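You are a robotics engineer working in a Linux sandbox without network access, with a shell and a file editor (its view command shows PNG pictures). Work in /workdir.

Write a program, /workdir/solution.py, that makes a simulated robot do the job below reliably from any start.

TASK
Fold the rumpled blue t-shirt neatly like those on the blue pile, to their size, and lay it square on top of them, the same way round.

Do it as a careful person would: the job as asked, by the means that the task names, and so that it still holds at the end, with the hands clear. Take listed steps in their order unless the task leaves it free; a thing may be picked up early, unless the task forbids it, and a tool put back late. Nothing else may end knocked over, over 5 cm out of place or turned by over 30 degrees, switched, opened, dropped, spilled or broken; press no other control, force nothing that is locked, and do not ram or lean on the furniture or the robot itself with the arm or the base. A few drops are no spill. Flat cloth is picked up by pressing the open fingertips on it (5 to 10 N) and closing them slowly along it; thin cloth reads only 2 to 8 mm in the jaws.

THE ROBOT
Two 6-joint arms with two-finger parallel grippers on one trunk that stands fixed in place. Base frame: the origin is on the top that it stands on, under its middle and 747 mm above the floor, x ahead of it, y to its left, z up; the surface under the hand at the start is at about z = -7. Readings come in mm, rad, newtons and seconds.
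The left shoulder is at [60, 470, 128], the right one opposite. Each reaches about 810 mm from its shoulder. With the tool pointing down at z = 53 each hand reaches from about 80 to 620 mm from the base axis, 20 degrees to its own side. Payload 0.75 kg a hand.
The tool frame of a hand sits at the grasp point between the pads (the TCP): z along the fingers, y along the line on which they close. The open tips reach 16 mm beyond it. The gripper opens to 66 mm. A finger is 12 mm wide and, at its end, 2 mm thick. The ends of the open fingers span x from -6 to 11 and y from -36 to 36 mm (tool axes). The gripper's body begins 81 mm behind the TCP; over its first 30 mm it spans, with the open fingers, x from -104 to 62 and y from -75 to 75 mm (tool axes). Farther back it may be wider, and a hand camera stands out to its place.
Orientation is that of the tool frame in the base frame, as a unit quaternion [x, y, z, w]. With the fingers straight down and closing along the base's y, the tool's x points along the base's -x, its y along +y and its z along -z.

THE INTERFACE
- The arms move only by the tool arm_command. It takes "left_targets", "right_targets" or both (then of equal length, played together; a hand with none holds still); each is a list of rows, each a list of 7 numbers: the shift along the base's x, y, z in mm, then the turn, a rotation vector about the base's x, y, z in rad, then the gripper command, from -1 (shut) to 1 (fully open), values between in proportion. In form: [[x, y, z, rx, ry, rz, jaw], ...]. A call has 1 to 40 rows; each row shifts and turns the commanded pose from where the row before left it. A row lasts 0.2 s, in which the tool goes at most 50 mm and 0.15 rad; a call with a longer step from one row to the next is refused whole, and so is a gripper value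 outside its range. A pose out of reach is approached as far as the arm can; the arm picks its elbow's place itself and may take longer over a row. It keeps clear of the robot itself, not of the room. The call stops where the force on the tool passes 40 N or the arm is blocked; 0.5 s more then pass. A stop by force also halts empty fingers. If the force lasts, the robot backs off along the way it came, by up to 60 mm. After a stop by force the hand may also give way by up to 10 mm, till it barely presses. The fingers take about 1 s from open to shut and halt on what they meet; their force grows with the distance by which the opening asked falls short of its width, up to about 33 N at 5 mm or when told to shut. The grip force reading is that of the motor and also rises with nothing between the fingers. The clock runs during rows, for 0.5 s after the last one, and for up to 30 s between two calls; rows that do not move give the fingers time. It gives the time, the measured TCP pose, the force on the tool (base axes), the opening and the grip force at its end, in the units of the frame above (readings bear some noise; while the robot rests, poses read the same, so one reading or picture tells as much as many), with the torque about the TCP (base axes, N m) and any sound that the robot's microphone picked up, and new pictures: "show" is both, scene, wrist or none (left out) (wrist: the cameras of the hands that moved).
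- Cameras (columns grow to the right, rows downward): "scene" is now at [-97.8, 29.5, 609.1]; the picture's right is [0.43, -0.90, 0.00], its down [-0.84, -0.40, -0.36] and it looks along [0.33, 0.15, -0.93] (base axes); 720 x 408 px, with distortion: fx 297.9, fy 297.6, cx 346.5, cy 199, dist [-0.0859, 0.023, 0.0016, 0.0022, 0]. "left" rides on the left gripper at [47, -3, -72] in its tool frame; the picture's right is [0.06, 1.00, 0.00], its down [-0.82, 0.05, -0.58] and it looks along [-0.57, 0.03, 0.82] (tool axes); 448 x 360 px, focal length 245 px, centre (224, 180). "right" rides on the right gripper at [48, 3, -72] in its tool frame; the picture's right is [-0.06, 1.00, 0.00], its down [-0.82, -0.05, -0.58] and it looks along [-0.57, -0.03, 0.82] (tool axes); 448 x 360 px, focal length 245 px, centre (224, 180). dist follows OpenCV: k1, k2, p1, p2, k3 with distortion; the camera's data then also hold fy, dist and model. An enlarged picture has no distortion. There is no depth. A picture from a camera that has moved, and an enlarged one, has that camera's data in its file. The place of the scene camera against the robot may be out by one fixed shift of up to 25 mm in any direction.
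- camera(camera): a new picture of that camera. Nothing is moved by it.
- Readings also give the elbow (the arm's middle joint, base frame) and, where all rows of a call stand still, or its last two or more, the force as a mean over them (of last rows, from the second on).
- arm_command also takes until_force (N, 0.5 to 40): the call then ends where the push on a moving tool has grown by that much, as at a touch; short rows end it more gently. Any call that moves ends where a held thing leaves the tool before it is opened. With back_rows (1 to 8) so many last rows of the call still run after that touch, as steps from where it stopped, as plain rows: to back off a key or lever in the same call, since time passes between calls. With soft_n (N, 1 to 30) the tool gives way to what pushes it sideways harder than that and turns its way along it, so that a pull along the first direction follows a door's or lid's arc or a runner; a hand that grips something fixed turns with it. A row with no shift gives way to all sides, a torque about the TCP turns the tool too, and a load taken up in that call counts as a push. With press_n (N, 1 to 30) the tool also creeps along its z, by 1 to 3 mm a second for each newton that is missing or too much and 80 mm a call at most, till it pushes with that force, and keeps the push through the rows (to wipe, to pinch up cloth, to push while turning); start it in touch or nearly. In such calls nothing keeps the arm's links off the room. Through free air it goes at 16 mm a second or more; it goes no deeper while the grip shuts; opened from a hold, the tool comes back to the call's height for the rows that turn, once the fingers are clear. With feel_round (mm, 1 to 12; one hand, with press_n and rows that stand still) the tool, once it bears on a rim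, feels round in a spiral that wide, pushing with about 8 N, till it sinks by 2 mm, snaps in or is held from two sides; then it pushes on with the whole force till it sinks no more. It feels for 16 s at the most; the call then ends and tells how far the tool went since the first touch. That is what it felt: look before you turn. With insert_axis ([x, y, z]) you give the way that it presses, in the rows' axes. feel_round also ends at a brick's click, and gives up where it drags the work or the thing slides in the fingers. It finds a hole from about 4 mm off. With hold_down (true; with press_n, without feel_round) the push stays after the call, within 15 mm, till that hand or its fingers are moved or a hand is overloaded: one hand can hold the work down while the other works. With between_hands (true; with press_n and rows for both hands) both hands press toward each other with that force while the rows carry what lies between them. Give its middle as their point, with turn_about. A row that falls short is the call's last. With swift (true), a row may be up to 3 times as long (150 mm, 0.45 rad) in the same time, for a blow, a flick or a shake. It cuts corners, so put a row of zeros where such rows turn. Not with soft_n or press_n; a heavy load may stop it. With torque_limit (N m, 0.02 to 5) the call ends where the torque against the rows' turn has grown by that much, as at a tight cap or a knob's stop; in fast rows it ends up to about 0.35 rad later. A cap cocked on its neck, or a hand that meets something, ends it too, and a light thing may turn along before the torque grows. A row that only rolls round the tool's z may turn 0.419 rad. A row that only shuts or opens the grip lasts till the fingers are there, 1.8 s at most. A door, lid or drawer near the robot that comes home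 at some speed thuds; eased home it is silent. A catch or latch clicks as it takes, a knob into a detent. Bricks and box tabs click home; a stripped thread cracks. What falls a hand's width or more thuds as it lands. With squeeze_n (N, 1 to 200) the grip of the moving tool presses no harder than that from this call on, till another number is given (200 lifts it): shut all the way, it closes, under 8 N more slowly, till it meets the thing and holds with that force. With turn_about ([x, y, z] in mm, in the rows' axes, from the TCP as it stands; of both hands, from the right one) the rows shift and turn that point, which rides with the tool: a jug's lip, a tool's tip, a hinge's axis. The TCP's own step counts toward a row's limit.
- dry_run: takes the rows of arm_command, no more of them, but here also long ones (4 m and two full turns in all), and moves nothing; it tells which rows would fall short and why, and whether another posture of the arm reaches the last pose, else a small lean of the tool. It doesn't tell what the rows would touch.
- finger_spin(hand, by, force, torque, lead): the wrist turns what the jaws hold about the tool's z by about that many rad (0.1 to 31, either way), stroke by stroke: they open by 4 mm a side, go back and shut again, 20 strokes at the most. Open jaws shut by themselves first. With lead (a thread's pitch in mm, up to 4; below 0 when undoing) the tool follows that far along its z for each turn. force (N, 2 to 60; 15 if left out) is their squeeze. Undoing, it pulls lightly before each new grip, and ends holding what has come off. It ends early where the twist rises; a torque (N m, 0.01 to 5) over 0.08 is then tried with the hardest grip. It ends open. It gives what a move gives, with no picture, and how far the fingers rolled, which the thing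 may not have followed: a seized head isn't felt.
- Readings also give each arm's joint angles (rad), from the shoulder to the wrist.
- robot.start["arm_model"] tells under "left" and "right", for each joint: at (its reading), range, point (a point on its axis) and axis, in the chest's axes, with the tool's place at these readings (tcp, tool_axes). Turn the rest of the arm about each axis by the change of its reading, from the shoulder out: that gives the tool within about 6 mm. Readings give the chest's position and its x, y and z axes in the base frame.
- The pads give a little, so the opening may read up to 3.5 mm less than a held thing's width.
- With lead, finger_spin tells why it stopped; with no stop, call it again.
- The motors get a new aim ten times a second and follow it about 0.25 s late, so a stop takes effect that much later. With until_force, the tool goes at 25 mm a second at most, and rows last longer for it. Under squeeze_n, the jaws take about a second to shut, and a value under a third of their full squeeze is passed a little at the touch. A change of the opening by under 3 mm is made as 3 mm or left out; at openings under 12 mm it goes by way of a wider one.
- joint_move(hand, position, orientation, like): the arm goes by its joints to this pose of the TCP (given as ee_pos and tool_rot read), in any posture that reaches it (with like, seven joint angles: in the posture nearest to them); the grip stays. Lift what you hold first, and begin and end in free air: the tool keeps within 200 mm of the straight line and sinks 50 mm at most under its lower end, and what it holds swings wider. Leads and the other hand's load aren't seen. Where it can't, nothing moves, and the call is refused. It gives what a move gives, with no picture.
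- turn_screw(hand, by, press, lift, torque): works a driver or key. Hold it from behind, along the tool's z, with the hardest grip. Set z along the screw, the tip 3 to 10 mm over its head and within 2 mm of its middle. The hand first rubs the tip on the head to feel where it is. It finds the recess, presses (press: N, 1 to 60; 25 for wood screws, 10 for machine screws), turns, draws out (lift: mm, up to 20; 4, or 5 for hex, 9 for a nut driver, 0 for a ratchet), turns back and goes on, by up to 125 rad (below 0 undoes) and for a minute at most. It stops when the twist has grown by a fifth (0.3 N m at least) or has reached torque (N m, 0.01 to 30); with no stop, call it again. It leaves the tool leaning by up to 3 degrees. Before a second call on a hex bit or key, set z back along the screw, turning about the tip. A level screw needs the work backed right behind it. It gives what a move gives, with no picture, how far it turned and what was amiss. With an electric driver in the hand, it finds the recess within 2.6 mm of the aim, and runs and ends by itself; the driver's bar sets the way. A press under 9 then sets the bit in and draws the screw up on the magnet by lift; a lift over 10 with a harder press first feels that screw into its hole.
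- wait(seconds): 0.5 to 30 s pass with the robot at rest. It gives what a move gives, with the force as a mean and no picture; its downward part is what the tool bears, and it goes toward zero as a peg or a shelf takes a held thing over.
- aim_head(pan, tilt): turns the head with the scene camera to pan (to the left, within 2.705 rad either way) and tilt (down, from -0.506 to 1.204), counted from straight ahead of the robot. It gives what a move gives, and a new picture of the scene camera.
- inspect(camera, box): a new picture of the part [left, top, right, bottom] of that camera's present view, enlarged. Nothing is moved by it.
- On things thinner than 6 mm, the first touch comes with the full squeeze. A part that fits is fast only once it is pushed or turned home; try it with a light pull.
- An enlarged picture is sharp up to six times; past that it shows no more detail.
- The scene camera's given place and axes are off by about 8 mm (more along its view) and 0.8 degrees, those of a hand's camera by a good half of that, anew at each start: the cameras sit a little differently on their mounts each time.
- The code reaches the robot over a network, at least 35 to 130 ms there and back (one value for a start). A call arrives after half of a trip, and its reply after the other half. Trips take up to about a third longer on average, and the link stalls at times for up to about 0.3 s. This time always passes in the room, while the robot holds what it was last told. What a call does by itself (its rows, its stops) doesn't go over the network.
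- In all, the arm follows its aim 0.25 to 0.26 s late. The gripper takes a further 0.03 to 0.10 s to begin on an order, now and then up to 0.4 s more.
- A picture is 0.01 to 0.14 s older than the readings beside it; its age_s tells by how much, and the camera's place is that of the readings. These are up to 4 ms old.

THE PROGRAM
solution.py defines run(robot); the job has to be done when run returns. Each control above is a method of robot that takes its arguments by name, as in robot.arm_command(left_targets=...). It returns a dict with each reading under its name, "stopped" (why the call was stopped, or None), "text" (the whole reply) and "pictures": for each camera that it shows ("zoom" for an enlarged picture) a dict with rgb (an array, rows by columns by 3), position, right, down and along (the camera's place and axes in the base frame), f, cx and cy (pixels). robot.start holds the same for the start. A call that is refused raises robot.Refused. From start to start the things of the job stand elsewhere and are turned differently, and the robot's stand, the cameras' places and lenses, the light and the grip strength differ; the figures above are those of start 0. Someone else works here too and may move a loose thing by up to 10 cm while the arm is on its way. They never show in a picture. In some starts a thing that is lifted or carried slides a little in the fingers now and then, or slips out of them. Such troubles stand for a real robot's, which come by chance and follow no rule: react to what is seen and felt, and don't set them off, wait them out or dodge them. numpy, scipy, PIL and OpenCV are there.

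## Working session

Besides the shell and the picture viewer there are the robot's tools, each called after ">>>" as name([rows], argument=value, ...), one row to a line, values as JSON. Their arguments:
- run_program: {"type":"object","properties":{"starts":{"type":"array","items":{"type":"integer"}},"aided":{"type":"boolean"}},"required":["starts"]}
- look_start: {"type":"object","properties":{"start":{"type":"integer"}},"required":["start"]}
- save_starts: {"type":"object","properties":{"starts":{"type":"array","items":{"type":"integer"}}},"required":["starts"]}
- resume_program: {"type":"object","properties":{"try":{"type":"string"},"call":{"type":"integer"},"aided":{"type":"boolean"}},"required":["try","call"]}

Start 0 reads:
time: 0.0
left_ee_pos: [278.1, 368.9, 287.1]
left_tool_rot: [0.001, 1.0, 0.002, -0.003]
left_force: [-0.8, 0.3, 0.3]
left_wrist_torque: [0.04, 0.01, 0.05]
left_finger_gap: 65.9
left_grasp_force: 0.1
left_joint angles: [0.436, -0.368, 0.0, 1.747, -0.002, 1.77, 0.433]
left_elbow: [12.0, 491.9, 429.0]
right_ee_pos: [395.3, -469.6, 203.8]
right_tool_rot: [-0.003, 1.0, -0.001, -0.006]
right_force: [0.1, 0.1, -0.2]
right_wrist_torque: [0.05, 0.03, 0.01]
right_finger_gap: 65.9
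right_grasp_force: 0.0
right_joint angles: [0.002, -0.068, 0.0, 1.731, -0.002, 1.491, -0.003]
right_elbow: [99.1, -470.0, 431.1]
chest position: [-0.1, 0.1, 128.2]
chest axes: [[1.0, 0.0, 0.0], [0.0, 1.0, 0.0], [0.0, 0.0, 1.0]]
head pan, tilt: [0.442, 1.201]
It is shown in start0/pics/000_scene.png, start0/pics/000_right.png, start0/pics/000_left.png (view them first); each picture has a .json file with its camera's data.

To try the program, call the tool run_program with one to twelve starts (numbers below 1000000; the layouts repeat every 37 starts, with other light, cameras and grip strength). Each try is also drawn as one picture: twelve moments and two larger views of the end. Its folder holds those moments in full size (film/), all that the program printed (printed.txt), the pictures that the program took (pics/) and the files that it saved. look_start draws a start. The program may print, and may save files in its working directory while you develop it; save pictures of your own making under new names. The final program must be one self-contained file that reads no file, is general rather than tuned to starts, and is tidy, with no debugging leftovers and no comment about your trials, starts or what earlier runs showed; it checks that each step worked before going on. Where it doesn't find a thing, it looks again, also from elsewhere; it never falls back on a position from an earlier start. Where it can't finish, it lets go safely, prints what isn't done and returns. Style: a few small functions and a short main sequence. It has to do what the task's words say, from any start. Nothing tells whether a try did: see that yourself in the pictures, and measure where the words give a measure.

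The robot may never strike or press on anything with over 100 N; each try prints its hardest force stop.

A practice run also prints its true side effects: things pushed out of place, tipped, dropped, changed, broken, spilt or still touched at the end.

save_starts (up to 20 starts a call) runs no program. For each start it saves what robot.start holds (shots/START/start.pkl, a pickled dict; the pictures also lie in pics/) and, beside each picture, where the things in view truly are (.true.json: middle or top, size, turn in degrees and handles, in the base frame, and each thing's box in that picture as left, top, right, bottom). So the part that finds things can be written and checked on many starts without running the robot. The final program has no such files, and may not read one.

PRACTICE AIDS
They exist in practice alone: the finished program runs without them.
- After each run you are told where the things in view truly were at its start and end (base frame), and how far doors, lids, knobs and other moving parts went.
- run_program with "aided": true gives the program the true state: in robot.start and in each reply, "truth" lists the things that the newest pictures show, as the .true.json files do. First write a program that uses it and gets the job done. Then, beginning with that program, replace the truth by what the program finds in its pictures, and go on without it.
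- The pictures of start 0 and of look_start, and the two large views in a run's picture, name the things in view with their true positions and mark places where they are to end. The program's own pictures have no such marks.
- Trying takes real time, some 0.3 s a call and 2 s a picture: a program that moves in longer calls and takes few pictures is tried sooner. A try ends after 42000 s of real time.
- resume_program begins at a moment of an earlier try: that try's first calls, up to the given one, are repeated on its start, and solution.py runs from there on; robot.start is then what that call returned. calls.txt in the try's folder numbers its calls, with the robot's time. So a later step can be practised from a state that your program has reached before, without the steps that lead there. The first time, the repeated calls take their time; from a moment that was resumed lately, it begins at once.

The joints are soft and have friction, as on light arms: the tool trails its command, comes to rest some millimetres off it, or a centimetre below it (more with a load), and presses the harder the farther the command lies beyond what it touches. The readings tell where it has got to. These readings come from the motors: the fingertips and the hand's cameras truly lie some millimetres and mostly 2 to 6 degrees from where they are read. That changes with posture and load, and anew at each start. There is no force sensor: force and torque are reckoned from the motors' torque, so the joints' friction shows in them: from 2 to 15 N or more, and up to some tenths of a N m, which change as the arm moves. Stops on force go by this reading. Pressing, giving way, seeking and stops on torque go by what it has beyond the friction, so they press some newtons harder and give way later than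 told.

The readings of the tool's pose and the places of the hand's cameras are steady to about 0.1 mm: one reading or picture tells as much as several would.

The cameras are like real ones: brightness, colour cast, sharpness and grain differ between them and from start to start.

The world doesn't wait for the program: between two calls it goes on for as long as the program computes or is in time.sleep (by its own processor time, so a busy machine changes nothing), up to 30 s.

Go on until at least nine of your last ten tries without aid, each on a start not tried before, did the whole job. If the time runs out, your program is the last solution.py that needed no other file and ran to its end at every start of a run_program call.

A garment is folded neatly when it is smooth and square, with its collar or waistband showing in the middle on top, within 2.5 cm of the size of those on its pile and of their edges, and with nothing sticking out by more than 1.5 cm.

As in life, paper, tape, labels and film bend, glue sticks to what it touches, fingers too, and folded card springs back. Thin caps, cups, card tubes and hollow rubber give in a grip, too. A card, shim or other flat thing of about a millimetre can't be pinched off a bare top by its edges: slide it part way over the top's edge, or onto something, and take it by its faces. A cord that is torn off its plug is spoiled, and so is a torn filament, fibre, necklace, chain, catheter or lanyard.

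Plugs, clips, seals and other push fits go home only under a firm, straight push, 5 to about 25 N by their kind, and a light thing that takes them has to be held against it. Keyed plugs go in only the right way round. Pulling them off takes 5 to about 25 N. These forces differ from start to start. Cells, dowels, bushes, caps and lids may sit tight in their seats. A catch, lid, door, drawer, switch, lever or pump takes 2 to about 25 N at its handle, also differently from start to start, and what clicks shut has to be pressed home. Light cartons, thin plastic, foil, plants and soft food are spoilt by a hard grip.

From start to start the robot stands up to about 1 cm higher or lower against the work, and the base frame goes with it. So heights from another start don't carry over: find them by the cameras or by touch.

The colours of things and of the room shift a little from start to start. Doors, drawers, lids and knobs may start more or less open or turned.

```bash
cd /workdir; ls -laR . | head -50; cat start0/pics/*.json; nproc; free -g; python3 -c "import cv2, scipy, numpy; print(cv2.__version__, scipy.__version__, numpy.__version__)"; pip list 2>/dev/null
```

```text
.:
total 16
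drwxr-xr-x  4 agent agent 4096 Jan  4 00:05 .
drwxr-xr-x 22 root  root  4096 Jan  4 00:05 ..
drwxr-xr-x  2 agent agent 4096 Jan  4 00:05 pics
drwxr-xr-x  3 agent agent 4096 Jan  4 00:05 start0

./pics:
total 8
drwxr-xr-x 2 agent agent 4096 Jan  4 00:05 .
drwxr-xr-x 4 agent agent 4096 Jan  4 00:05 ..

./start0:
total 12
drwxr-xr-x 3 agent agent 4096 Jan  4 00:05 .
drwxr-xr-x 4 agent agent 4096 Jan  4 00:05 ..
drwxr-xr-x 2 agent agent 4096 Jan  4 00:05 pics

./start0/pics:
total 768
drwxr-xr-x 2 agent agent   4096 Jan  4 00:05 .
drwxr-xr-x 3 agent agent   4096 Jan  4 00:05 ..
-rw-r--r-- 1 agent agent    193 Jan  1  1970 000_left.json
-rw-r--r-- 1 agent agent 205825 Jan  1  1970 000_left.png
-rw-r--r-- 1 agent agent    198 Jan  1  1970 000_right.json
-rw-r--r-- 1 agent agent 155453 Jan  1  1970 000_right.png
-rw-r--r-- 1 agent agent    269 Jan  1  1970 000_scene.json
-rw-r--r-- 1 agent agent 397758 Jan  1  1970 000_scene.png
{"position": [231.6, 365.9, 358.6], "right": [-0.0581, 0.9983, 0.0042], "down": [0.8204, 0.0454, 0.57], "along": [0.5689, 0.0366, -0.8216], "f": 245.1, "cx": 224.0, "cy": 180.0, "age_s": 0.115}{"position": [349.5, -466.9, 276.2], "right": [0.0543, 0.9985, -0.0022], "down": [0.8241, -0.0436, 0.5647], "along": [0.5639, -0.0325, -0.8253], "f": 245.1, "cx": 224.0, "cy": 180.0, "age_s": 0.117}{"position": [-97.8, 29.5, 609.1], "right": [0.4279, -0.9038, 0.0], "down": [-0.8424, -0.3988, -0.3624], "along": [0.3275, 0.155, -0.932], "f": 297.9, "cx": 346.5, "cy": 199.0, "fy": 297.6, "dist": [-0.0859, 0.023, 0.0016, 0.0022, 0], "model": "radial", "age_s": 0.133}2
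               total        used        free      shared  buff/cache   available
Mem:               3           0           3           0           0           3
Swap:              0           0           0
4.12.0 1.16.1 2.3.5
```

View /workdir/start0/pics/000_scene.png

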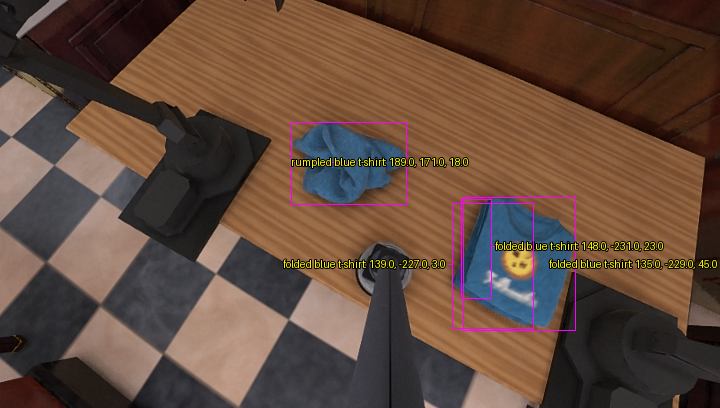

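View /workdir/start0/pics/000_left.png

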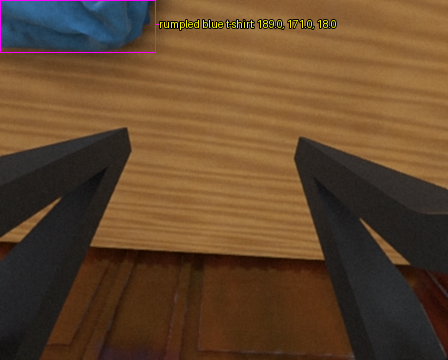

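View /workdir/start0/pics/000_right.png

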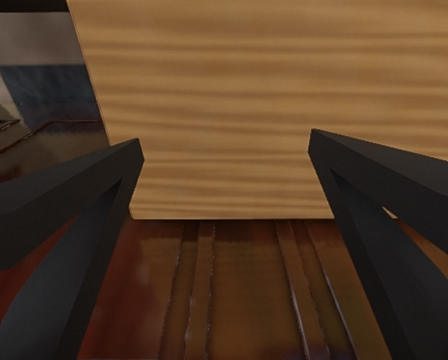

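>>> save_starts(starts=[0,1,2,3,4,5,6,7,8,9,10,11,12,13,14,15,16,17,18,19])

```text
shots/0: start.pkl, pics/000_scene.true.json, pics/000_right.true.json, pics/000_left.true.json
shots/1: start.pkl, pics/000_scene.true.json, pics/000_right.true.json, pics/000_left.true.json
shots/2: start.pkl, pics/000_scene.true.json, pics/000_right.true.json, pics/000_left.true.json
shots/3: start.pkl, pics/000_scene.true.json, pics/000_right.true.json, pics/000_left.true.json
shots/4: start.pkl, pics/000_scene.true.json, pics/000_right.true.json, pics/000_left.true.json
shots/5: start.pkl, pics/000_scene.true.json, pics/000_right.true.json, pics/000_left.true.json
shots/6: start.pkl, pics/000_scene.true.json, pics/000_right.true.json, pics/000_left.true.json
shots/7: start.pkl, pics/000_scene.true.json, pics/000_right.true.json, pics/000_left.true.json
shots/8: start.pkl, pics/000_scene.true.json, pics/000_right.true.json, pics/000_left.true.json
shots/9: start.pkl, pics/000_scene.true.json, pics/000_right.true.json, pics/000_left.true.json
shots/10: start.pkl, pics/000_scene.true.json, pics/000_right.true.json, pics/000_left.true.json
shots/11: start.pkl, pics/000_scene.true.json, pics/000_right.true.json, pics/000_left.true.json
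shots/12: start.pkl, pics/000_scene.true.json, pics/000_right.true.json, pics/000_left.true.json
shots/13: start.pkl, pics/000_scene.true.json, pics/000_right.true.json, pics/000_left.true.json
shots/14: start.pkl, pics/000_scene.true.json, pics/000_right.true.json, pics/000_left.true.json
shots/15: start.pkl, pics/000_scene.true.json, pics/000_right.true.json, pics/000_left.true.json
shots/16: start.pkl, pics/000_scene.true.json, pics/000_right.true.json, pics/000_left.true.json
shots/17: start.pkl, pics/000_scene.true.json, pics/000_right.true.json, pics/000_left.true.json
shots/18: start.pkl, pics/000_scene.true.json, pics/000_right.true.json, pics/000_left.true.json
shots/19: start.pkl, pics/000_scene.true.json, pics/000_right.true.json, pics/000_left.true.json
```

>>> save_starts(starts=[20,21,22,23,24,25,26,27,28,29,30,31,32,33,34,35,36])

```text
shots/20: start.pkl, pics/000_scene.true.json, pics/000_right.true.json, pics/000_left.true.json
shots/21: start.pkl, pics/000_scene.true.json, pics/000_right.true.json, pics/000_left.true.json
shots/22: start.pkl, pics/000_scene.true.json, pics/000_right.true.json, pics/000_left.true.json
shots/23: start.pkl, pics/000_scene.true.json, pics/000_right.true.json, pics/000_left.true.json
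shots/24: start.pkl, pics/000_scene.true.json, pics/000_right.true.json, pics/000_left.true.json
shots/25: start.pkl, pics/000_scene.true.json, pics/000_right.true.json, pics/000_left.true.json
shots/26: start.pkl, pics/000_scene.true.json, pics/000_right.true.json, pics/000_left.true.json
shots/27: start.pkl, pics/000_scene.true.json, pics/000_right.true.json, pics/000_left.true.json
shots/28: start.pkl, pics/000_scene.true.json, pics/000_right.true.json, pics/000_left.true.json
shots/29: start.pkl, pics/000_scene.true.json, pics/000_right.true.json, pics/000_left.true.json
shots/30: start.pkl, pics/000_scene.true.json, pics/000_right.true.json, pics/000_left.true.json
shots/31: start.pkl, pics/000_scene.true.json, pics/000_right.true.json, pics/000_left.true.json
shots/32: start.pkl, pics/000_scene.true.json, pics/000_right.true.json, pics/000_left.true.json
shots/33: start.pkl, pics/000_scene.true.json, pics/000_right.true.json, pics/000_left.true.json
shots/34: start.pkl, pics/000_scene.true.json, pics/000_right.true.json, pics/000_left.true.json
shots/35: start.pkl, pics/000_scene.true.json, pics/000_right.true.json, pics/000_left.true.json
shots/36: start.pkl, pics/000_scene.true.json, pics/000_right.true.json, pics/000_left.true.json
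```

```bash
cd /workdir; mkdir -p dev tmp; python3 -c "
import pickle, json, numpy as np, cv2,sys
print(sys.version, sys.path)
ims=[]
for s in range(37):
    d=pickle.load(open(f'shots/{s}/start.pkl','rb'))
    t=json.load(open(f'shots/{s}/pics/000_scene.true.json'))
    p=d['pictures']['scene']
    print(s, d['head pan, tilt'], p['position'], p['f'], d['left_ee_pos'], d['right_ee_pos'])
    for th in t['things']:
        print('    ',{k:v for k,v in th.items() if k not in('box','corners','own_corners')})
    im=p['rgb'].copy(); cv2.putText(im,str(s),(10,30),0,1,(255,255,0),2); ims.append(im)
for k in range(0,36,9):
    g=np.vstack([np.hstack(ims[k+3*r:k+3*r+3]) for r in range(3)])
    cv2.imwrite(f'tmp/starts{k}.png',g[:,:,::-1])
" | cut -c1-200 | head -80
```

```text
0 [0.442, 1.201] [-97.8  29.5 609.1] 297.9 [278.1, 368.9, 287.1] [395.3, -469.6, 203.8]
     {'name': 'rumpled blue t-shirt', 'centre': [189.0, 171.0, 18.0], 'top_z': 66.0, 'lies_open': 0.24, 'neck': [217.0, 282.0, -6.0]}
     {'name': 'folded blue t-shirt', 'centre': [135.0, -229.0, 45.0], 'size': [189.0, 229.0, 21.0], 'yaw': -93.0, 'tilt': 0, 'foot_top_z': [34.0, 55.0]}
     {'name': 'folded blue t-shirt', 'centre': [148.0, -231.0, 23.0], 'size': [189.0, 229.0, 21.0], 'yaw': -92.0, 'tilt': 0, 'foot_top_z': [11.0, 36.0]}
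     {'name': 'folded blue t-shirt', 'centre': [139.0, -227.0, 3.0], 'size': [189.0, 229.0, 21.0], 'yaw': -94.0, 'tilt': 0, 'foot_top_z': [-10.0, 15.0]}
1 [-0.199, 1.114] [-83.7 -15.3 615.4] 348.0 [290.0, 12.9, 226.0] [389.5, -345.8, 254.9]
     {'name': 'rumpled blue t-shirt', 'centre': [290.0, -128.0, 23.0], 'top_z': 70.0, 'lies_open': 0.24, 'neck': [258.0, -239.0, -1.0]}
     {'name': 'folded blue t-shirt', 'centre': [255.0, 279.0, 49.0], 'size': [189.0, 229.0, 21.0], 'yaw': 90.0, 'tilt': 0, 'foot_top_z': [39.0, 60.0]}
     {'name': 'folded blue t-shirt', 'centre': [242.0, 280.0, 28.0], 'size': [189.0, 229.0, 21.0], 'yaw': 92.0, 'tilt': 0, 'foot_top_z': [16.0, 40.0]}
     {'name': 'folded blue t-shirt', 'centre': [251.0, 277.0, 7.0], 'size': [189.0, 229.0, 21.0], 'yaw': 89.0, 'tilt': 0, 'foot_top_z': [-5.0, 20.0]}
2 [-0.183, 0.984] [-71.3 -16.4 626.3] 293.0 [394.9, 470.0, 203.4] [277.4, -411.0, 348.1]
     {'name': 'rumpled blue t-shirt', 'centre': [200.0, -207.0, 25.0], 'top_z': 72.0, 'lies_open': 0.24, 'neck': [212.0, -321.0, 1.0]}
     {'name': 'folded blue t-shirt', 'centre': [184.0, 232.0, 51.0], 'size': [189.0, 229.0, 21.0], 'yaw': 87.0, 'tilt': 0, 'foot_top_z': [41.0, 61.0]}
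     {'name': 'folded blue t-shirt', 'centre': [171.0, 233.0, 30.0], 'size': [189.0, 229.0, 21.0], 'yaw': 89.0, 'tilt': 0, 'foot_top_z': [17.0, 42.0]}
     {'name': 'folded blue t-shirt', 'centre': [180.0, 230.0, 9.0], 'size': [189.0, 229.0, 21.0], 'yaw': 86.0, 'tilt': 0, 'foot_top_z': [-3.0, 22.0]}
3 [-0.454, 1.063] [-85.6 -36.4 619.5] 378.8 [396.0, 471.0, 267.4] [284.4, -389.5, 272.0]
     {'name': 'rumpled blue t-shirt', 'centre': [228.0, -202.0, 26.0], 'top_z': 73.0, 'lies_open': 0.24, 'neck': [259.0, -313.0, 1.0]}
     {'name': 'folded blue t-shirt', 'centre': [240.0, 218.0, 52.0], 'size': [189.0, 229.0, 21.0], 'yaw': 91.0, 'tilt': 0, 'foot_top_z': [41.0, 62.0]}
     {'name': 'folded blue t-shirt', 'centre': [227.0, 218.0, 31.0], 'size': [189.0, 229.0, 21.0], 'yaw': 92.0, 'tilt': 0, 'foot_top_z': [18.0, 43.0]}
     {'name': 'folded blue t-shirt', 'centre': [235.0, 215.0, 10.0], 'size': [189.0, 229.0, 21.0], 'yaw': 89.0, 'tilt': 0, 'foot_top_z': [-3.0, 22.0]}
4 [0.768, 1.004] [-96.5  61.4 624.5] 322.1 [257.4, 373.6, 331.8] [395.2, -469.6, 204.3]
     {'name': 'rumpled blue t-shirt', 'centre': [179.0, 192.0, 20.0], 'top_z': 67.0, 'lies_open': 0.24, 'neck': [183.0, 307.0, -5.0]}
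     {'name': 'folded blue t-shirt', 'centre': [138.0, -195.0, 46.0], 'size': [189.0, 229.0, 21.0], 'yaw': -94.0, 'tilt': 0, 'foot_top_z': [35.0, 56.0]}
     {'name': 'folded blue t-shirt', 'centre': [151.0, -197.0, 25.0], 'size': [189.0, 229.0, 21.0], 'yaw': -93.0, 'tilt': 0, 'foot_top_z': [12.0, 37.0]}
     {'name': 'folded blue t-shirt', 'centre': [142.0, -193.0, 4.0], 'size': [189.0, 229.0, 21.0], 'yaw': -96.0, 'tilt': 0, 'foot_top_z': [-8.0, 16.0]}
5 [-0.709, 1.07] [-97.6 -53.5 619. ] 292.1 [291.1, -5.1, 223.2] [334.4, -485.7, 347.4]
     {'name': 'rumpled blue t-shirt', 'centre': [262.0, -199.0, 17.0], 'top_z': 65.0, 'lies_open': 0.24, 'neck': [231.0, -309.0, -7.0]}
     {'name': 'folded blue t-shirt', 'centre': [203.0, 244.0, 43.0], 'size': [189.0, 229.0, 21.0], 'yaw': 94.0, 'tilt': 0, 'foot_top_z': [33.0, 54.0]}
     {'name': 'folded blue t-shirt', 'centre': [190.0, 244.0, 22.0], 'size': [189.0, 229.0, 21.0], 'yaw': 95.0, 'tilt': 0, 'foot_top_z': [10.0, 35.0]}
     {'name': 'folded blue t-shirt', 'centre': [199.0, 241.0, 1.0], 'size': [189.0, 229.0, 21.0], 'yaw': 92.0, 'tilt': 0, 'foot_top_z': [-11.0, 14.0]}
6 [-0.951, 1.073] [-112.5  -66.6  618.7] 322.8 [396.4, 469.5, 272.4] [299.1, -339.2, 274.7]
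     {'name': 'rumpled blue t-shirt', 'centre': [147.0, -170.0, 22.0], 'top_z': 69.0, 'lies_open': 0.24, 'neck': [177.0, -281.0, -3.0]}
     {'name': 'folded blue t-shirt', 'centre': [137.0, 192.0, 48.0], 'size': [189.0, 229.0, 21.0], 'yaw': 92.0, 'tilt': 0, 'foot_top_z': [37.0, 58.0]}
7 [0.737, 1.122] [-103.    51.8  614.8] 370.9 [343.1, 398.6, 335.5] [395.5, -469.3, 203.6]
     {'name': 'rumpled blue t-shirt', 'centre': [182.0, 146.0, 21.0], 'top_z': 69.0, 'lies_open': 0.24, 'neck': [192.0, 261.0, -3.0]}
     {'name': 'folded blue t-shirt', 'centre': [121.0, -224.0, 47.0], 'size': [189.0, 229.0, 21.0], 'yaw': -96.0, 'tilt': 0, 'foot_top_z': [37.0, 58.0]}
     {'name': 'folded blue t-shirt', 'centre': [134.0, -226.0, 26.0], 'size': [189.0, 229.0, 21.0], 'yaw': -95.0, 'tilt': 0, 'foot_top_z': [14.0, 39.0]}
     {'name': 'folded blue t-shirt', 'centre': [125.0, -222.0, 6.0], 'size': [189.0, 229.0, 21.0], 'yaw': -97.0, 'tilt': 0, 'foot_top_z': [-7.0, 18.0]}
8 [-0.323, 0.929] [-69.8 -30.  631.5] 310.9 [396.2, 470.7, 248.0] [350.3, -426.5, 253.2]
     {'name': 'rumpled blue t-shirt', 'centre': [295.0, -241.0, 19.0], 'top_z': 66.0, 'lies_open': 0.24, 'neck': [326.0, -351.0, -5.0]}
     {'name': 'folded blue t-shirt', 'centre': [176.0, 163.0, 45.0], 'size': [189.0, 229.0, 21.0], 'yaw': 96.0, 'tilt': 0, 'foot_top_z': [35.0, 56.0]}
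     {'name': 'folded blue t-shirt', 'centre': [163.0, 162.0, 24.0], 'size': [189.0, 229.0, 21.0], 'yaw': 97.0, 'tilt': 0, 'foot_top_z': [12.0, 36.0]}
9 [0.616, 1.084] [-94.1  46.7 617.8] 308.2 [303.4, 351.2, 356.4] [395.6, -469.3, 203.9]
     {'name': 'rumpled blue t-shirt', 'centre': [225.0, 192.0, 24.0], 'top_z': 71.0, 'lies_open': 0.23, 'neck': [254.0, 303.0, 0.0]}
     {'name': 'folded blue t-shirt', 'centre': [160.0, -225.0, 50.0], 'size': [189.0, 229.0, 21.0], 'yaw': -94.0, 'tilt': 0, 'foot_top_z': [40.0, 60.0]}
     {'name': 'folded blue t-shirt', 'centre': [173.0, -226.0, 29.0], 'size': [189.0, 229.0, 21.0], 'yaw': -92.0, 'tilt': 0, 'foot_top_z': [16.0, 41.0]}
     {'name': 'folded blue t-shirt', 'centre': [165.0, -223.0, 8.0], 'size': [189.0, 229.0, 21.0], 'yaw': -95.0, 'tilt': 0, 'foot_top_z': [-4.0, 21.0]}
10 [-0.37, 1.058] [-82.3 -30.1 620. ] 333.2 [395.5, 469.9, 204.4] [284.0, -364.8, 317.3]
     {'name': 'rumpled blue t-shirt', 'centre': [165.0, -198.0, 18.0], 'top_z': 66.0, 'lies_open': 0.24, 'neck': [155.0, -313.0, -6.0]}
     {'name': 'folded blue t-shirt', 'centre': [198.0, 261.0, 45.0], 'size': [189.0, 229.0, 21.0], 'yaw': 90.0, 'tilt': 0, 'foot_top_z': [34.0, 55.0]}
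     {'name': 'folded blue t-shirt', 'centre': [185.0, 262.0, 23.0], 'size': [189.0, 229.0, 21.0], 'yaw': 91.0, 'tilt': 0, 'foot_top_z': [11.0, 36.0]}
     {'name': 'folded blue t-shirt', 'centre': [193.0, 259.0, 3.0], 'size': [189.0, 229.0, 21.0], 'yaw': 89.0, 'tilt': 0, 'foot_top_z': [-10.0, 15.0]}
11 [-0.41, 0.843] [-66.3 -40.8 640. ] 332.6 [289.7, -3.4, 222.0] [351.4, -371.2, 315.1]
     {'name': 'rumpled blue t-shirt', 'centre': [253.0, -268.0, 20.0], 'top_z': 68.0, 'lies_open': 0.24, 'neck': [262.0, -382.0, -4.0]}
     {'name': 'folded blue t-shirt', 'centre': [204.0, 158.0, 47.0], 'size': [189.0, 229.0, 21.0], 'yaw': 92.0, 'tilt': 0, 'foot_top_z': [36.0, 57.0]}
     {'name': 'folded blue t-shirt', 'centre': [191.0, 158.0, 26.0], 'size': [189.0, 229.0, 21.0], 'yaw': 93.0, 'tilt': 0, 'foot_top_z': [13.0, 38.0]}
     {'name': 'folded blue t-shirt', 'centre': [200.0, 155.0, 5.0], 'size': [189.0, 229.0, 21.0], 'yaw': 90.0, 'tilt': 0, 'foot_top_z': [-8.0, 17.0]}
12 [-0.935, 1.119] [-114.   -62.2  615.1] 359.0 [396.7, 470.4, 301.5] [250.4, -370.7, 305.9]
     {'name': 'rumpled blue t-shirt', 'centre': [153.0, -241.0, 23.0], 'top_z': 71.0, 'lies_open': 0.24, 'neck': [155.0, -356.0, -1.0]}
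     {'name': 'folded blue t-shirt', 'centre': [155.0, 195.0, 50.0], 'size': [189.0, 229.0, 21.0], 'yaw': 84.0, 'tilt': 0, 'foot_top_z': [39.0, 60.0]}
13 [-0.072, 1.143] [-85.3  -5.3 613.3] 375.5 [395.3, 470.3, 203.8] [286.4, -373.3, 340.1]
     {'name': 'rumpled blue t-shirt', 'centre': [238.0, -104.0, 19.0], 'top_z': 66.0, 'lies_open': 0.24, 'neck': [240.0, -219.0, -5.0]}
     {'name': 'folded blue t-shirt', 'centre': [172.0, 247.0, 45.0], 'size': [189.0, 229.0, 21.0], 'yaw': 93.0, 'tilt': 0, 'foot_top_z': [35.0, 56.0]}
     {'name': 'folded blue t-shirt', 'centre': [159.0, 247.0, 24.0], 'size': [189.0, 229.0, 21.0], 'yaw': 94.0, 'tilt': 0, 'foot_top_z': [12.0, 36.0]}
     {'name': 'folded blue t-shirt', 'centre': [168.0, 244.0, 3.0], 'size': [189.0, 229.0, 21.0], 'yaw': 91.0, 'tilt': 0, 'foot_top_z': [-9.0, 16.0]}
14 [0.049, 1.021] [-73.2   4.2 623.1] 285.1 [394.5, 469.7, 203.8] [257.6, -330.5, 347.5]
     {'name': 'rumpled blue t-shirt', 'centre': [255.0, -147.0, 24.0], 'top_z': 71.0, 'lies_open': 0.24, 'neck': [202.0, -249.0, 0.0]}
     {'name': 'folded blue t-shirt', 'centre': [257.0, 242.0, 50.0], 'size': [189.0, 229.0, 21.0], 'yaw': 84.0, 'tilt': 0, 'foot_top_z': [40.0, 61.0]}
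     {'name': 'folded blue t-shirt', 'centre': [244.0, 244.0, 29.0], 'size': [189.0, 229.0, 21.0], 'yaw': 85.0, 'tilt': 0, 'foot_top_z': [17.0, 41.0]}
     {'name': 'folded blue t-shirt', 'centre': [252.0, 240.0, 8.0], 'size': [189.0, 229.0, 21.0], 'yaw': 83.0, 'tilt': 0, 'foot_top_z': [-4.0, 21.0]}
15 [0.745, 1.087] [-100.8   54.5  617.5] 328.9 [355.8, 460.6, 325.2] [395.5, -470.0, 203.7]
     {'name': 'rumpled blue t-shirt', 'centre': [161.0, 225.0, 24.0], 'top_z': 71.0, 'lies_open': 0.24, 'neck': [194.0, 336.0, -1.0]}
     {'name': 'folded blue t-shirt', 'centre': [179.0, -178.0, 50.0], 'size': [189.0, 229.0, 21.0], 'yaw': -83.0, 'tilt': 0, 'foot_top_z': [40.0, 60.0]}
     {'name': 'folded blue t-shirt', 'centre': [192.0, -177.0, 29.0], 'size': [189.0, 229.0, 21.0], 'yaw': -82.0, 'tilt': 0, 'foot_top_z': [16.0, 41.0]}
     {'name': 'folded blue t-shirt', 'centre': [183.0, -175.0, 8.0], 'size': [189.0, 229.0, 21.0], 'yaw': -85.0, 'tilt': 0, 'foot_top_z': [-4.0, 20.0]}
16 [-0.562, 1.07] [-90.5 -43.9 618.9] 290.4 [396.3, 469.8, 263.8] [273.3, -427.4, 268.1]
     {'name': 'rumpled blue t-shirt', 'centre': [224.0, -90.0, 20.0], 'top_z': 68.0, 'lies_open': 0.24, 'neck': [180.0, -196.0, -4.0]}
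     {'name': 'folded blue t-shirt', 'centre': [175.0, 239.0, 47.0], 'size': [189.0, 229.0, 21.0], 'yaw': 91.0, 'tilt': 0, 'foot_top_z': [36.0, 57.0]}
     {'name': 'folded blue t-shirt', 'centre': [162.0, 240.0, 25.0], 'size': [189.0, 229.0, 21.0], 'yaw': 92.0, 'tilt': 0, 'foot_top_z': [13.0, 38.0]}
```

View /workdir/tmp/starts0.png

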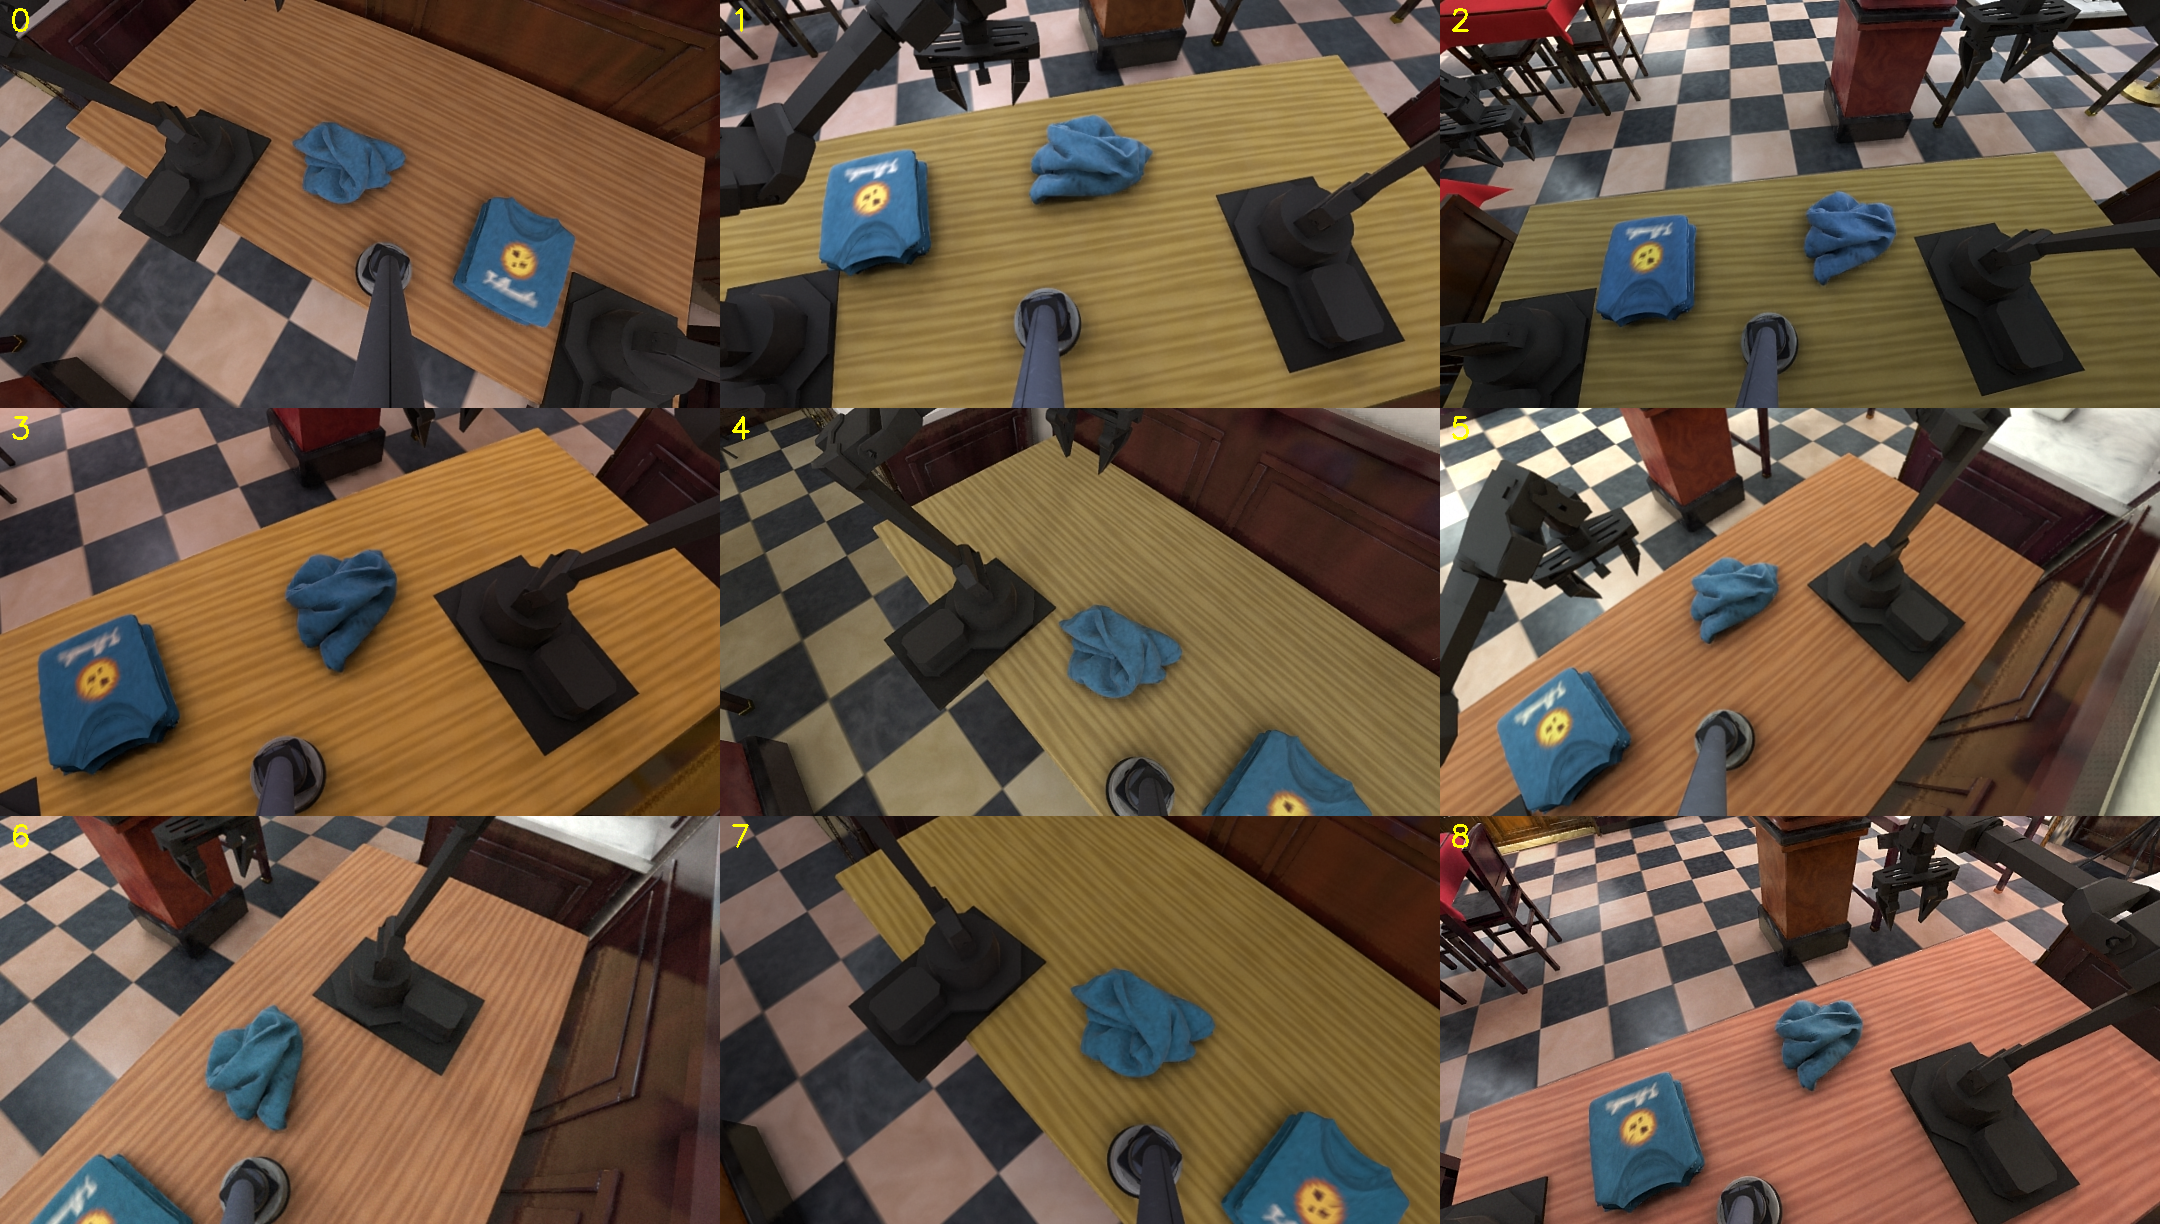

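```bash
cd /workdir; cat > dev/util.py <<'E'
import pickle, json, numpy as np, cv2
def project(p, P):
    P=np.asarray(P,float); d=P-np.asarray(p['position'])
    z=d@np.asarray(p['along']); z=np.maximum(z,1e-3)
    x=d@np.asarray(p['right'])/z; y=d@np.asarray(p['down'])/z
    if p.get('dist') is not None:
        k1,k2,p1,p2,k3=p['dist']; r2=np.minimum(x*x+y*y,4)
        k=1+k1*r2+k2*r2**2+k3*r2**3
        x,y=x*k+2*p1*x*y+p2*(r2+2*x*x), y*k+p1*(r2+2*y*y)+2*p2*x*y
    return np.stack([p['cx']+p['f']*x, p['cy']+p.get('fy',p['f'])*y],-1)
def top(p,z=0,x0=-300,x1=700,y0=-900,y1=900,res=3):
    xs=np.arange(x1,x0,-res); ys=np.arange(y1,y0,-res)
    X,Y=np.meshgrid(xs,ys,indexing='ij')
    uv=project(p,np.stack([X,Y,np.full_like(X,z,dtype=float)],-1)).astype(np.float32)
    return cv2.remap(p['rgb'],uv[...,0],uv[...,1],cv2.INTER_LINEAR)
def load(path):
    p=json.load(open(path.replace('.png','.json'))); p['rgb']=cv2.imread(path)[:,:,::-1].copy()
    for k in ('position','right','down','along'): p[k]=np.array(p[k])
    return p
def grid(ims,n):
    ims=list(ims)
    h=max(i.shape[0] for i in ims); w=max(i.shape[1] for i in ims)
    ims=[np.pad(i,((0,h-i.shape[0]),(0,w-i.shape[1]),(0,0))) for i in ims]
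    while len(ims)%n: ims.append(ims[0]*0)
    return np.vstack([np.hstack(ims[i:i+n]) for i in range(0,len(ims),n)])
def save(path,rgb): cv2.imwrite(path,np.ascontiguousarray(rgb[:,:,::-1]))
E
python3 -c "
from dev.util import *
ims=[]
for s in range(37):
    d=pickle.load(open(f'shots/{s}/start.pkl','rb'))
    t=json.load(open(f'shots/{s}/pics/000_scene.true.json'))['things']
    p=d['pictures']['scene']
    r=t[0]; c=np.array(r['centre']); n=np.array(r['neck'])-c
    a=np.arctan2(n[1],n[0]); R=np.array([[np.cos(a),np.sin(a)],[-np.sin(a),np.cos(a)]])
    print(s,p.get('model'),round(p['f']),r['centre'],round(np.degrees(a)),((np.array(r['own_corners'])-c)[:,:2]@R.T).round().astype(int).tolist(),[(x['centre'],x['yaw'],x['size']) for x in t[1:2]],len(t))
    im=top(p,res=5); cv2.putText(im,str(s),(10,30),0,1,(255,255,0),2)
    for x in (0,200,400,600): cv2.line(im,(0,(700-x)//5),(360,(700-x)//5),(0,255,0),1)
    ims.append(im)
save('tmp/a.png',grid(ims,5))
"
```

```text
0 radial 298 [189.0, 171.0, 18.0] 76 [[-7, -18], [51, 16], [86, 38], [-74, -67]] [([135.0, -229.0, 45.0], -93.0, [189.0, 229.0, 21.0])] 4
1 radial 348 [290.0, -128.0, 23.0] -106 [[-6, -18], [51, 16], [87, 38], [-73, -67]] [([255.0, 279.0, 49.0], 90.0, [189.0, 229.0, 21.0])] 4
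2 radial 293 [200.0, -207.0, 25.0] -84 [[-7, -17], [51, 17], [86, 38], [-74, -65]] [([184.0, 232.0, 51.0], 87.0, [189.0, 229.0, 21.0])] 4
3 radial 379 [228.0, -202.0, 26.0] -74 [[-7, -18], [51, 16], [87, 38], [-74, -65]] [([240.0, 218.0, 52.0], 91.0, [189.0, 229.0, 21.0])] 4
4 radial 322 [179.0, 192.0, 20.0] 88 [[-6, -18], [50, 16], [87, 37], [-74, -66]] [([138.0, -195.0, 46.0], -94.0, [189.0, 229.0, 21.0])] 4
5 radial 292 [262.0, -199.0, 17.0] -106 [[-7, -18], [50, 16], [87, 38], [-74, -66]] [([203.0, 244.0, 43.0], 94.0, [189.0, 229.0, 21.0])] 4
6 radial 323 [147.0, -170.0, 22.0] -75 [[-7, -18], [51, 16], [87, 38], [-74, -66]] [([137.0, 192.0, 48.0], 92.0, [189.0, 229.0, 21.0])] 2
7 radial 371 [182.0, 146.0, 21.0] 85 [[-6, -18], [51, 15], [87, 38], [-74, -67]] [([121.0, -224.0, 47.0], -96.0, [189.0, 229.0, 21.0])] 4
8 radial 311 [295.0, -241.0, 19.0] -74 [[-7, -18], [50, 16], [87, 38], [-74, -66]] [([176.0, 163.0, 45.0], 96.0, [189.0, 229.0, 21.0])] 3
9 radial 308 [225.0, 192.0, 24.0] 75 [[-7, -18], [51, 15], [87, 38], [-74, -67]] [([160.0, -225.0, 50.0], -94.0, [189.0, 229.0, 21.0])] 4
10 radial 333 [165.0, -198.0, 18.0] -95 [[-6, -18], [52, 17], [87, 39], [-74, -66]] [([198.0, 261.0, 45.0], 90.0, [189.0, 229.0, 21.0])] 4
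11 radial 333 [253.0, -268.0, 20.0] -85 [[-7, -17], [50, 16], [87, 37], [-74, -65]] [([204.0, 158.0, 47.0], 92.0, [189.0, 229.0, 21.0])] 4
12 radial 359 [153.0, -241.0, 23.0] -89 [[-6, -18], [51, 16], [87, 37], [-73, -67]] [([155.0, 195.0, 50.0], 84.0, [189.0, 229.0, 21.0])] 2
13 radial 376 [238.0, -104.0, 19.0] -89 [[-6, -18], [51, 16], [87, 38], [-73, -66]] [([172.0, 247.0, 45.0], 93.0, [189.0, 229.0, 21.0])] 4
14 radial 285 [255.0, -147.0, 24.0] -117 [[-6, -18], [50, 16], [86, 38], [-74, -66]] [([257.0, 242.0, 50.0], 84.0, [189.0, 229.0, 21.0])] 4
15 radial 329 [161.0, 225.0, 24.0] 73 [[-6, -18], [51, 16], [88, 38], [-73, -66]] [([179.0, -178.0, 50.0], -83.0, [189.0, 229.0, 21.0])] 4
16 radial 290 [224.0, -90.0, 20.0] -113 [[-7, -18], [51, 16], [87, 38], [-73, -66]] [([175.0, 239.0, 47.0], 91.0, [189.0, 229.0, 21.0])] 4
17 radial 319 [283.0, -221.0, 21.0] -61 [[-7, -18], [51, 15], [86, 38], [-74, -66]] [([209.0, 201.0, 48.0], 95.0, [189.0, 229.0, 21.0])] 4
18 radial 375 [36.0, -176.0, 25.0] -83 [[-6, -17], [52, 16], [87, 38], [-73, -66]] [] 1
19 radial 340 [58.0, -216.0, 17.0] -78 [[-7, -18], [50, 16], [87, 38], [-74, -66]] [([49.0, 183.0, 44.0], 93.0, [189.0, 229.0, 21.0])] 4
20 radial 382 [240.0, -166.0, 17.0] -99 [[-7, -18], [51, 16], [87, 37], [-73, -66]] [([168.0, 249.0, 44.0], 91.0, [189.0, 229.0, 21.0])] 4
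21 radial 280 [279.0, -72.0, 17.0] -79 [[-8, -18], [50, 16], [87, 38], [-74, -66]] [([237.0, 298.0, 43.0], 93.0, [189.0, 229.0, 21.0])] 4
22 radial 381 [235.0, -209.0, 21.0] -114 [[-6, -18], [51, 15], [88, 37], [-74, -66]] [([202.0, 172.0, 47.0], 90.0, [189.0, 229.0, 21.0])] 4
23 radial 295 [126.0, -220.0, 20.0] -97 [[-7, -17], [51, 16], [88, 38], [-74, -65]] [([114.0, 224.0, 46.0], 96.0, [189.0, 229.0, 21.0])] 2
24 radial 314 [70.0, -185.0, 16.0] -83 [[-6, -17], [52, 16], [88, 38], [-73, -66]] [([77.0, 239.0, 43.0], 92.0, [189.0, 229.0, 21.0])] 2
25 radial 279 [224.0, -83.0, 16.0] -98 [[-7, -18], [51, 16], [88, 38], [-74, -66]] [([268.0, 308.0, 42.0], 89.0, [189.0, 229.0, 21.0])] 4
26 radial 316 [246.0, -270.0, 24.0] -82 [[-7, -17], [51, 17], [88, 38], [-74, -66]] [([188.0, 191.0, 51.0], 91.0, [189.0, 229.0, 21.0])] 4
27 radial 338 [101.0, 208.0, 25.0] 113 [[-7, -18], [51, 16], [87, 37], [-74, -66]] [([124.0, -239.0, 51.0], -91.0, [189.0, 229.0, 21.0])] 4
28 radial 330 [199.0, -179.0, 22.0] -93 [[-6, -17], [51, 17], [87, 38], [-74, -65]] [([199.0, 168.0, 48.0], 93.0, [189.0, 229.0, 21.0])] 4
29 radial 369 [206.0, -161.0, 18.0] -83 [[-6, -17], [51, 17], [87, 38], [-74, -65]] [([241.0, 240.0, 45.0], 90.0, [189.0, 229.0, 21.0])] 4
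30 radial 335 [211.0, -172.0, 23.0] -111 [[-6, -18], [52, 16], [87, 37], [-73, -66]] [([188.0, 239.0, 50.0], 89.0, [189.0, 229.0, 21.0])] 4
31 radial 380 [147.0, -218.0, 17.0] -95 [[-7, -18], [51, 16], [87, 38], [-75, -66]] [([229.0, 207.0, 44.0], 84.0, [189.0, 229.0, 21.0])] 4
32 radial 294 [201.0, -236.0, 18.0] -73 [[-6, -18], [51, 16], [87, 37], [-73, -67]] [([122.0, 195.0, 44.0], 95.0, [189.0, 229.0, 21.0])] 2
33 radial 365 [286.0, -161.0, 18.0] -102 [[-6, -18], [51, 16], [87, 38], [-74, -66]] [([216.0, 239.0, 44.0], 94.0, [189.0, 229.0, 21.0])] 4
34 radial 299 [179.0, -214.0, 24.0] -105 [[-7, -17], [51, 16], [86, 37], [-75, -66]] [([233.0, 211.0, 50.0], 85.0, [189.0, 229.0, 21.0])] 4
35 radial 374 [107.0, -203.0, 24.0] -87 [[-6, -18], [51, 16], [87, 38], [-73, -67]] [] 1
36 radial 297 [262.0, -180.0, 19.0] -113 [[-7, -18], [51, 16], [87, 37], [-74, -65]] [([210.0, 226.0, 45.0], 89.0, [189.0, 229.0, 21.0])] 4
```

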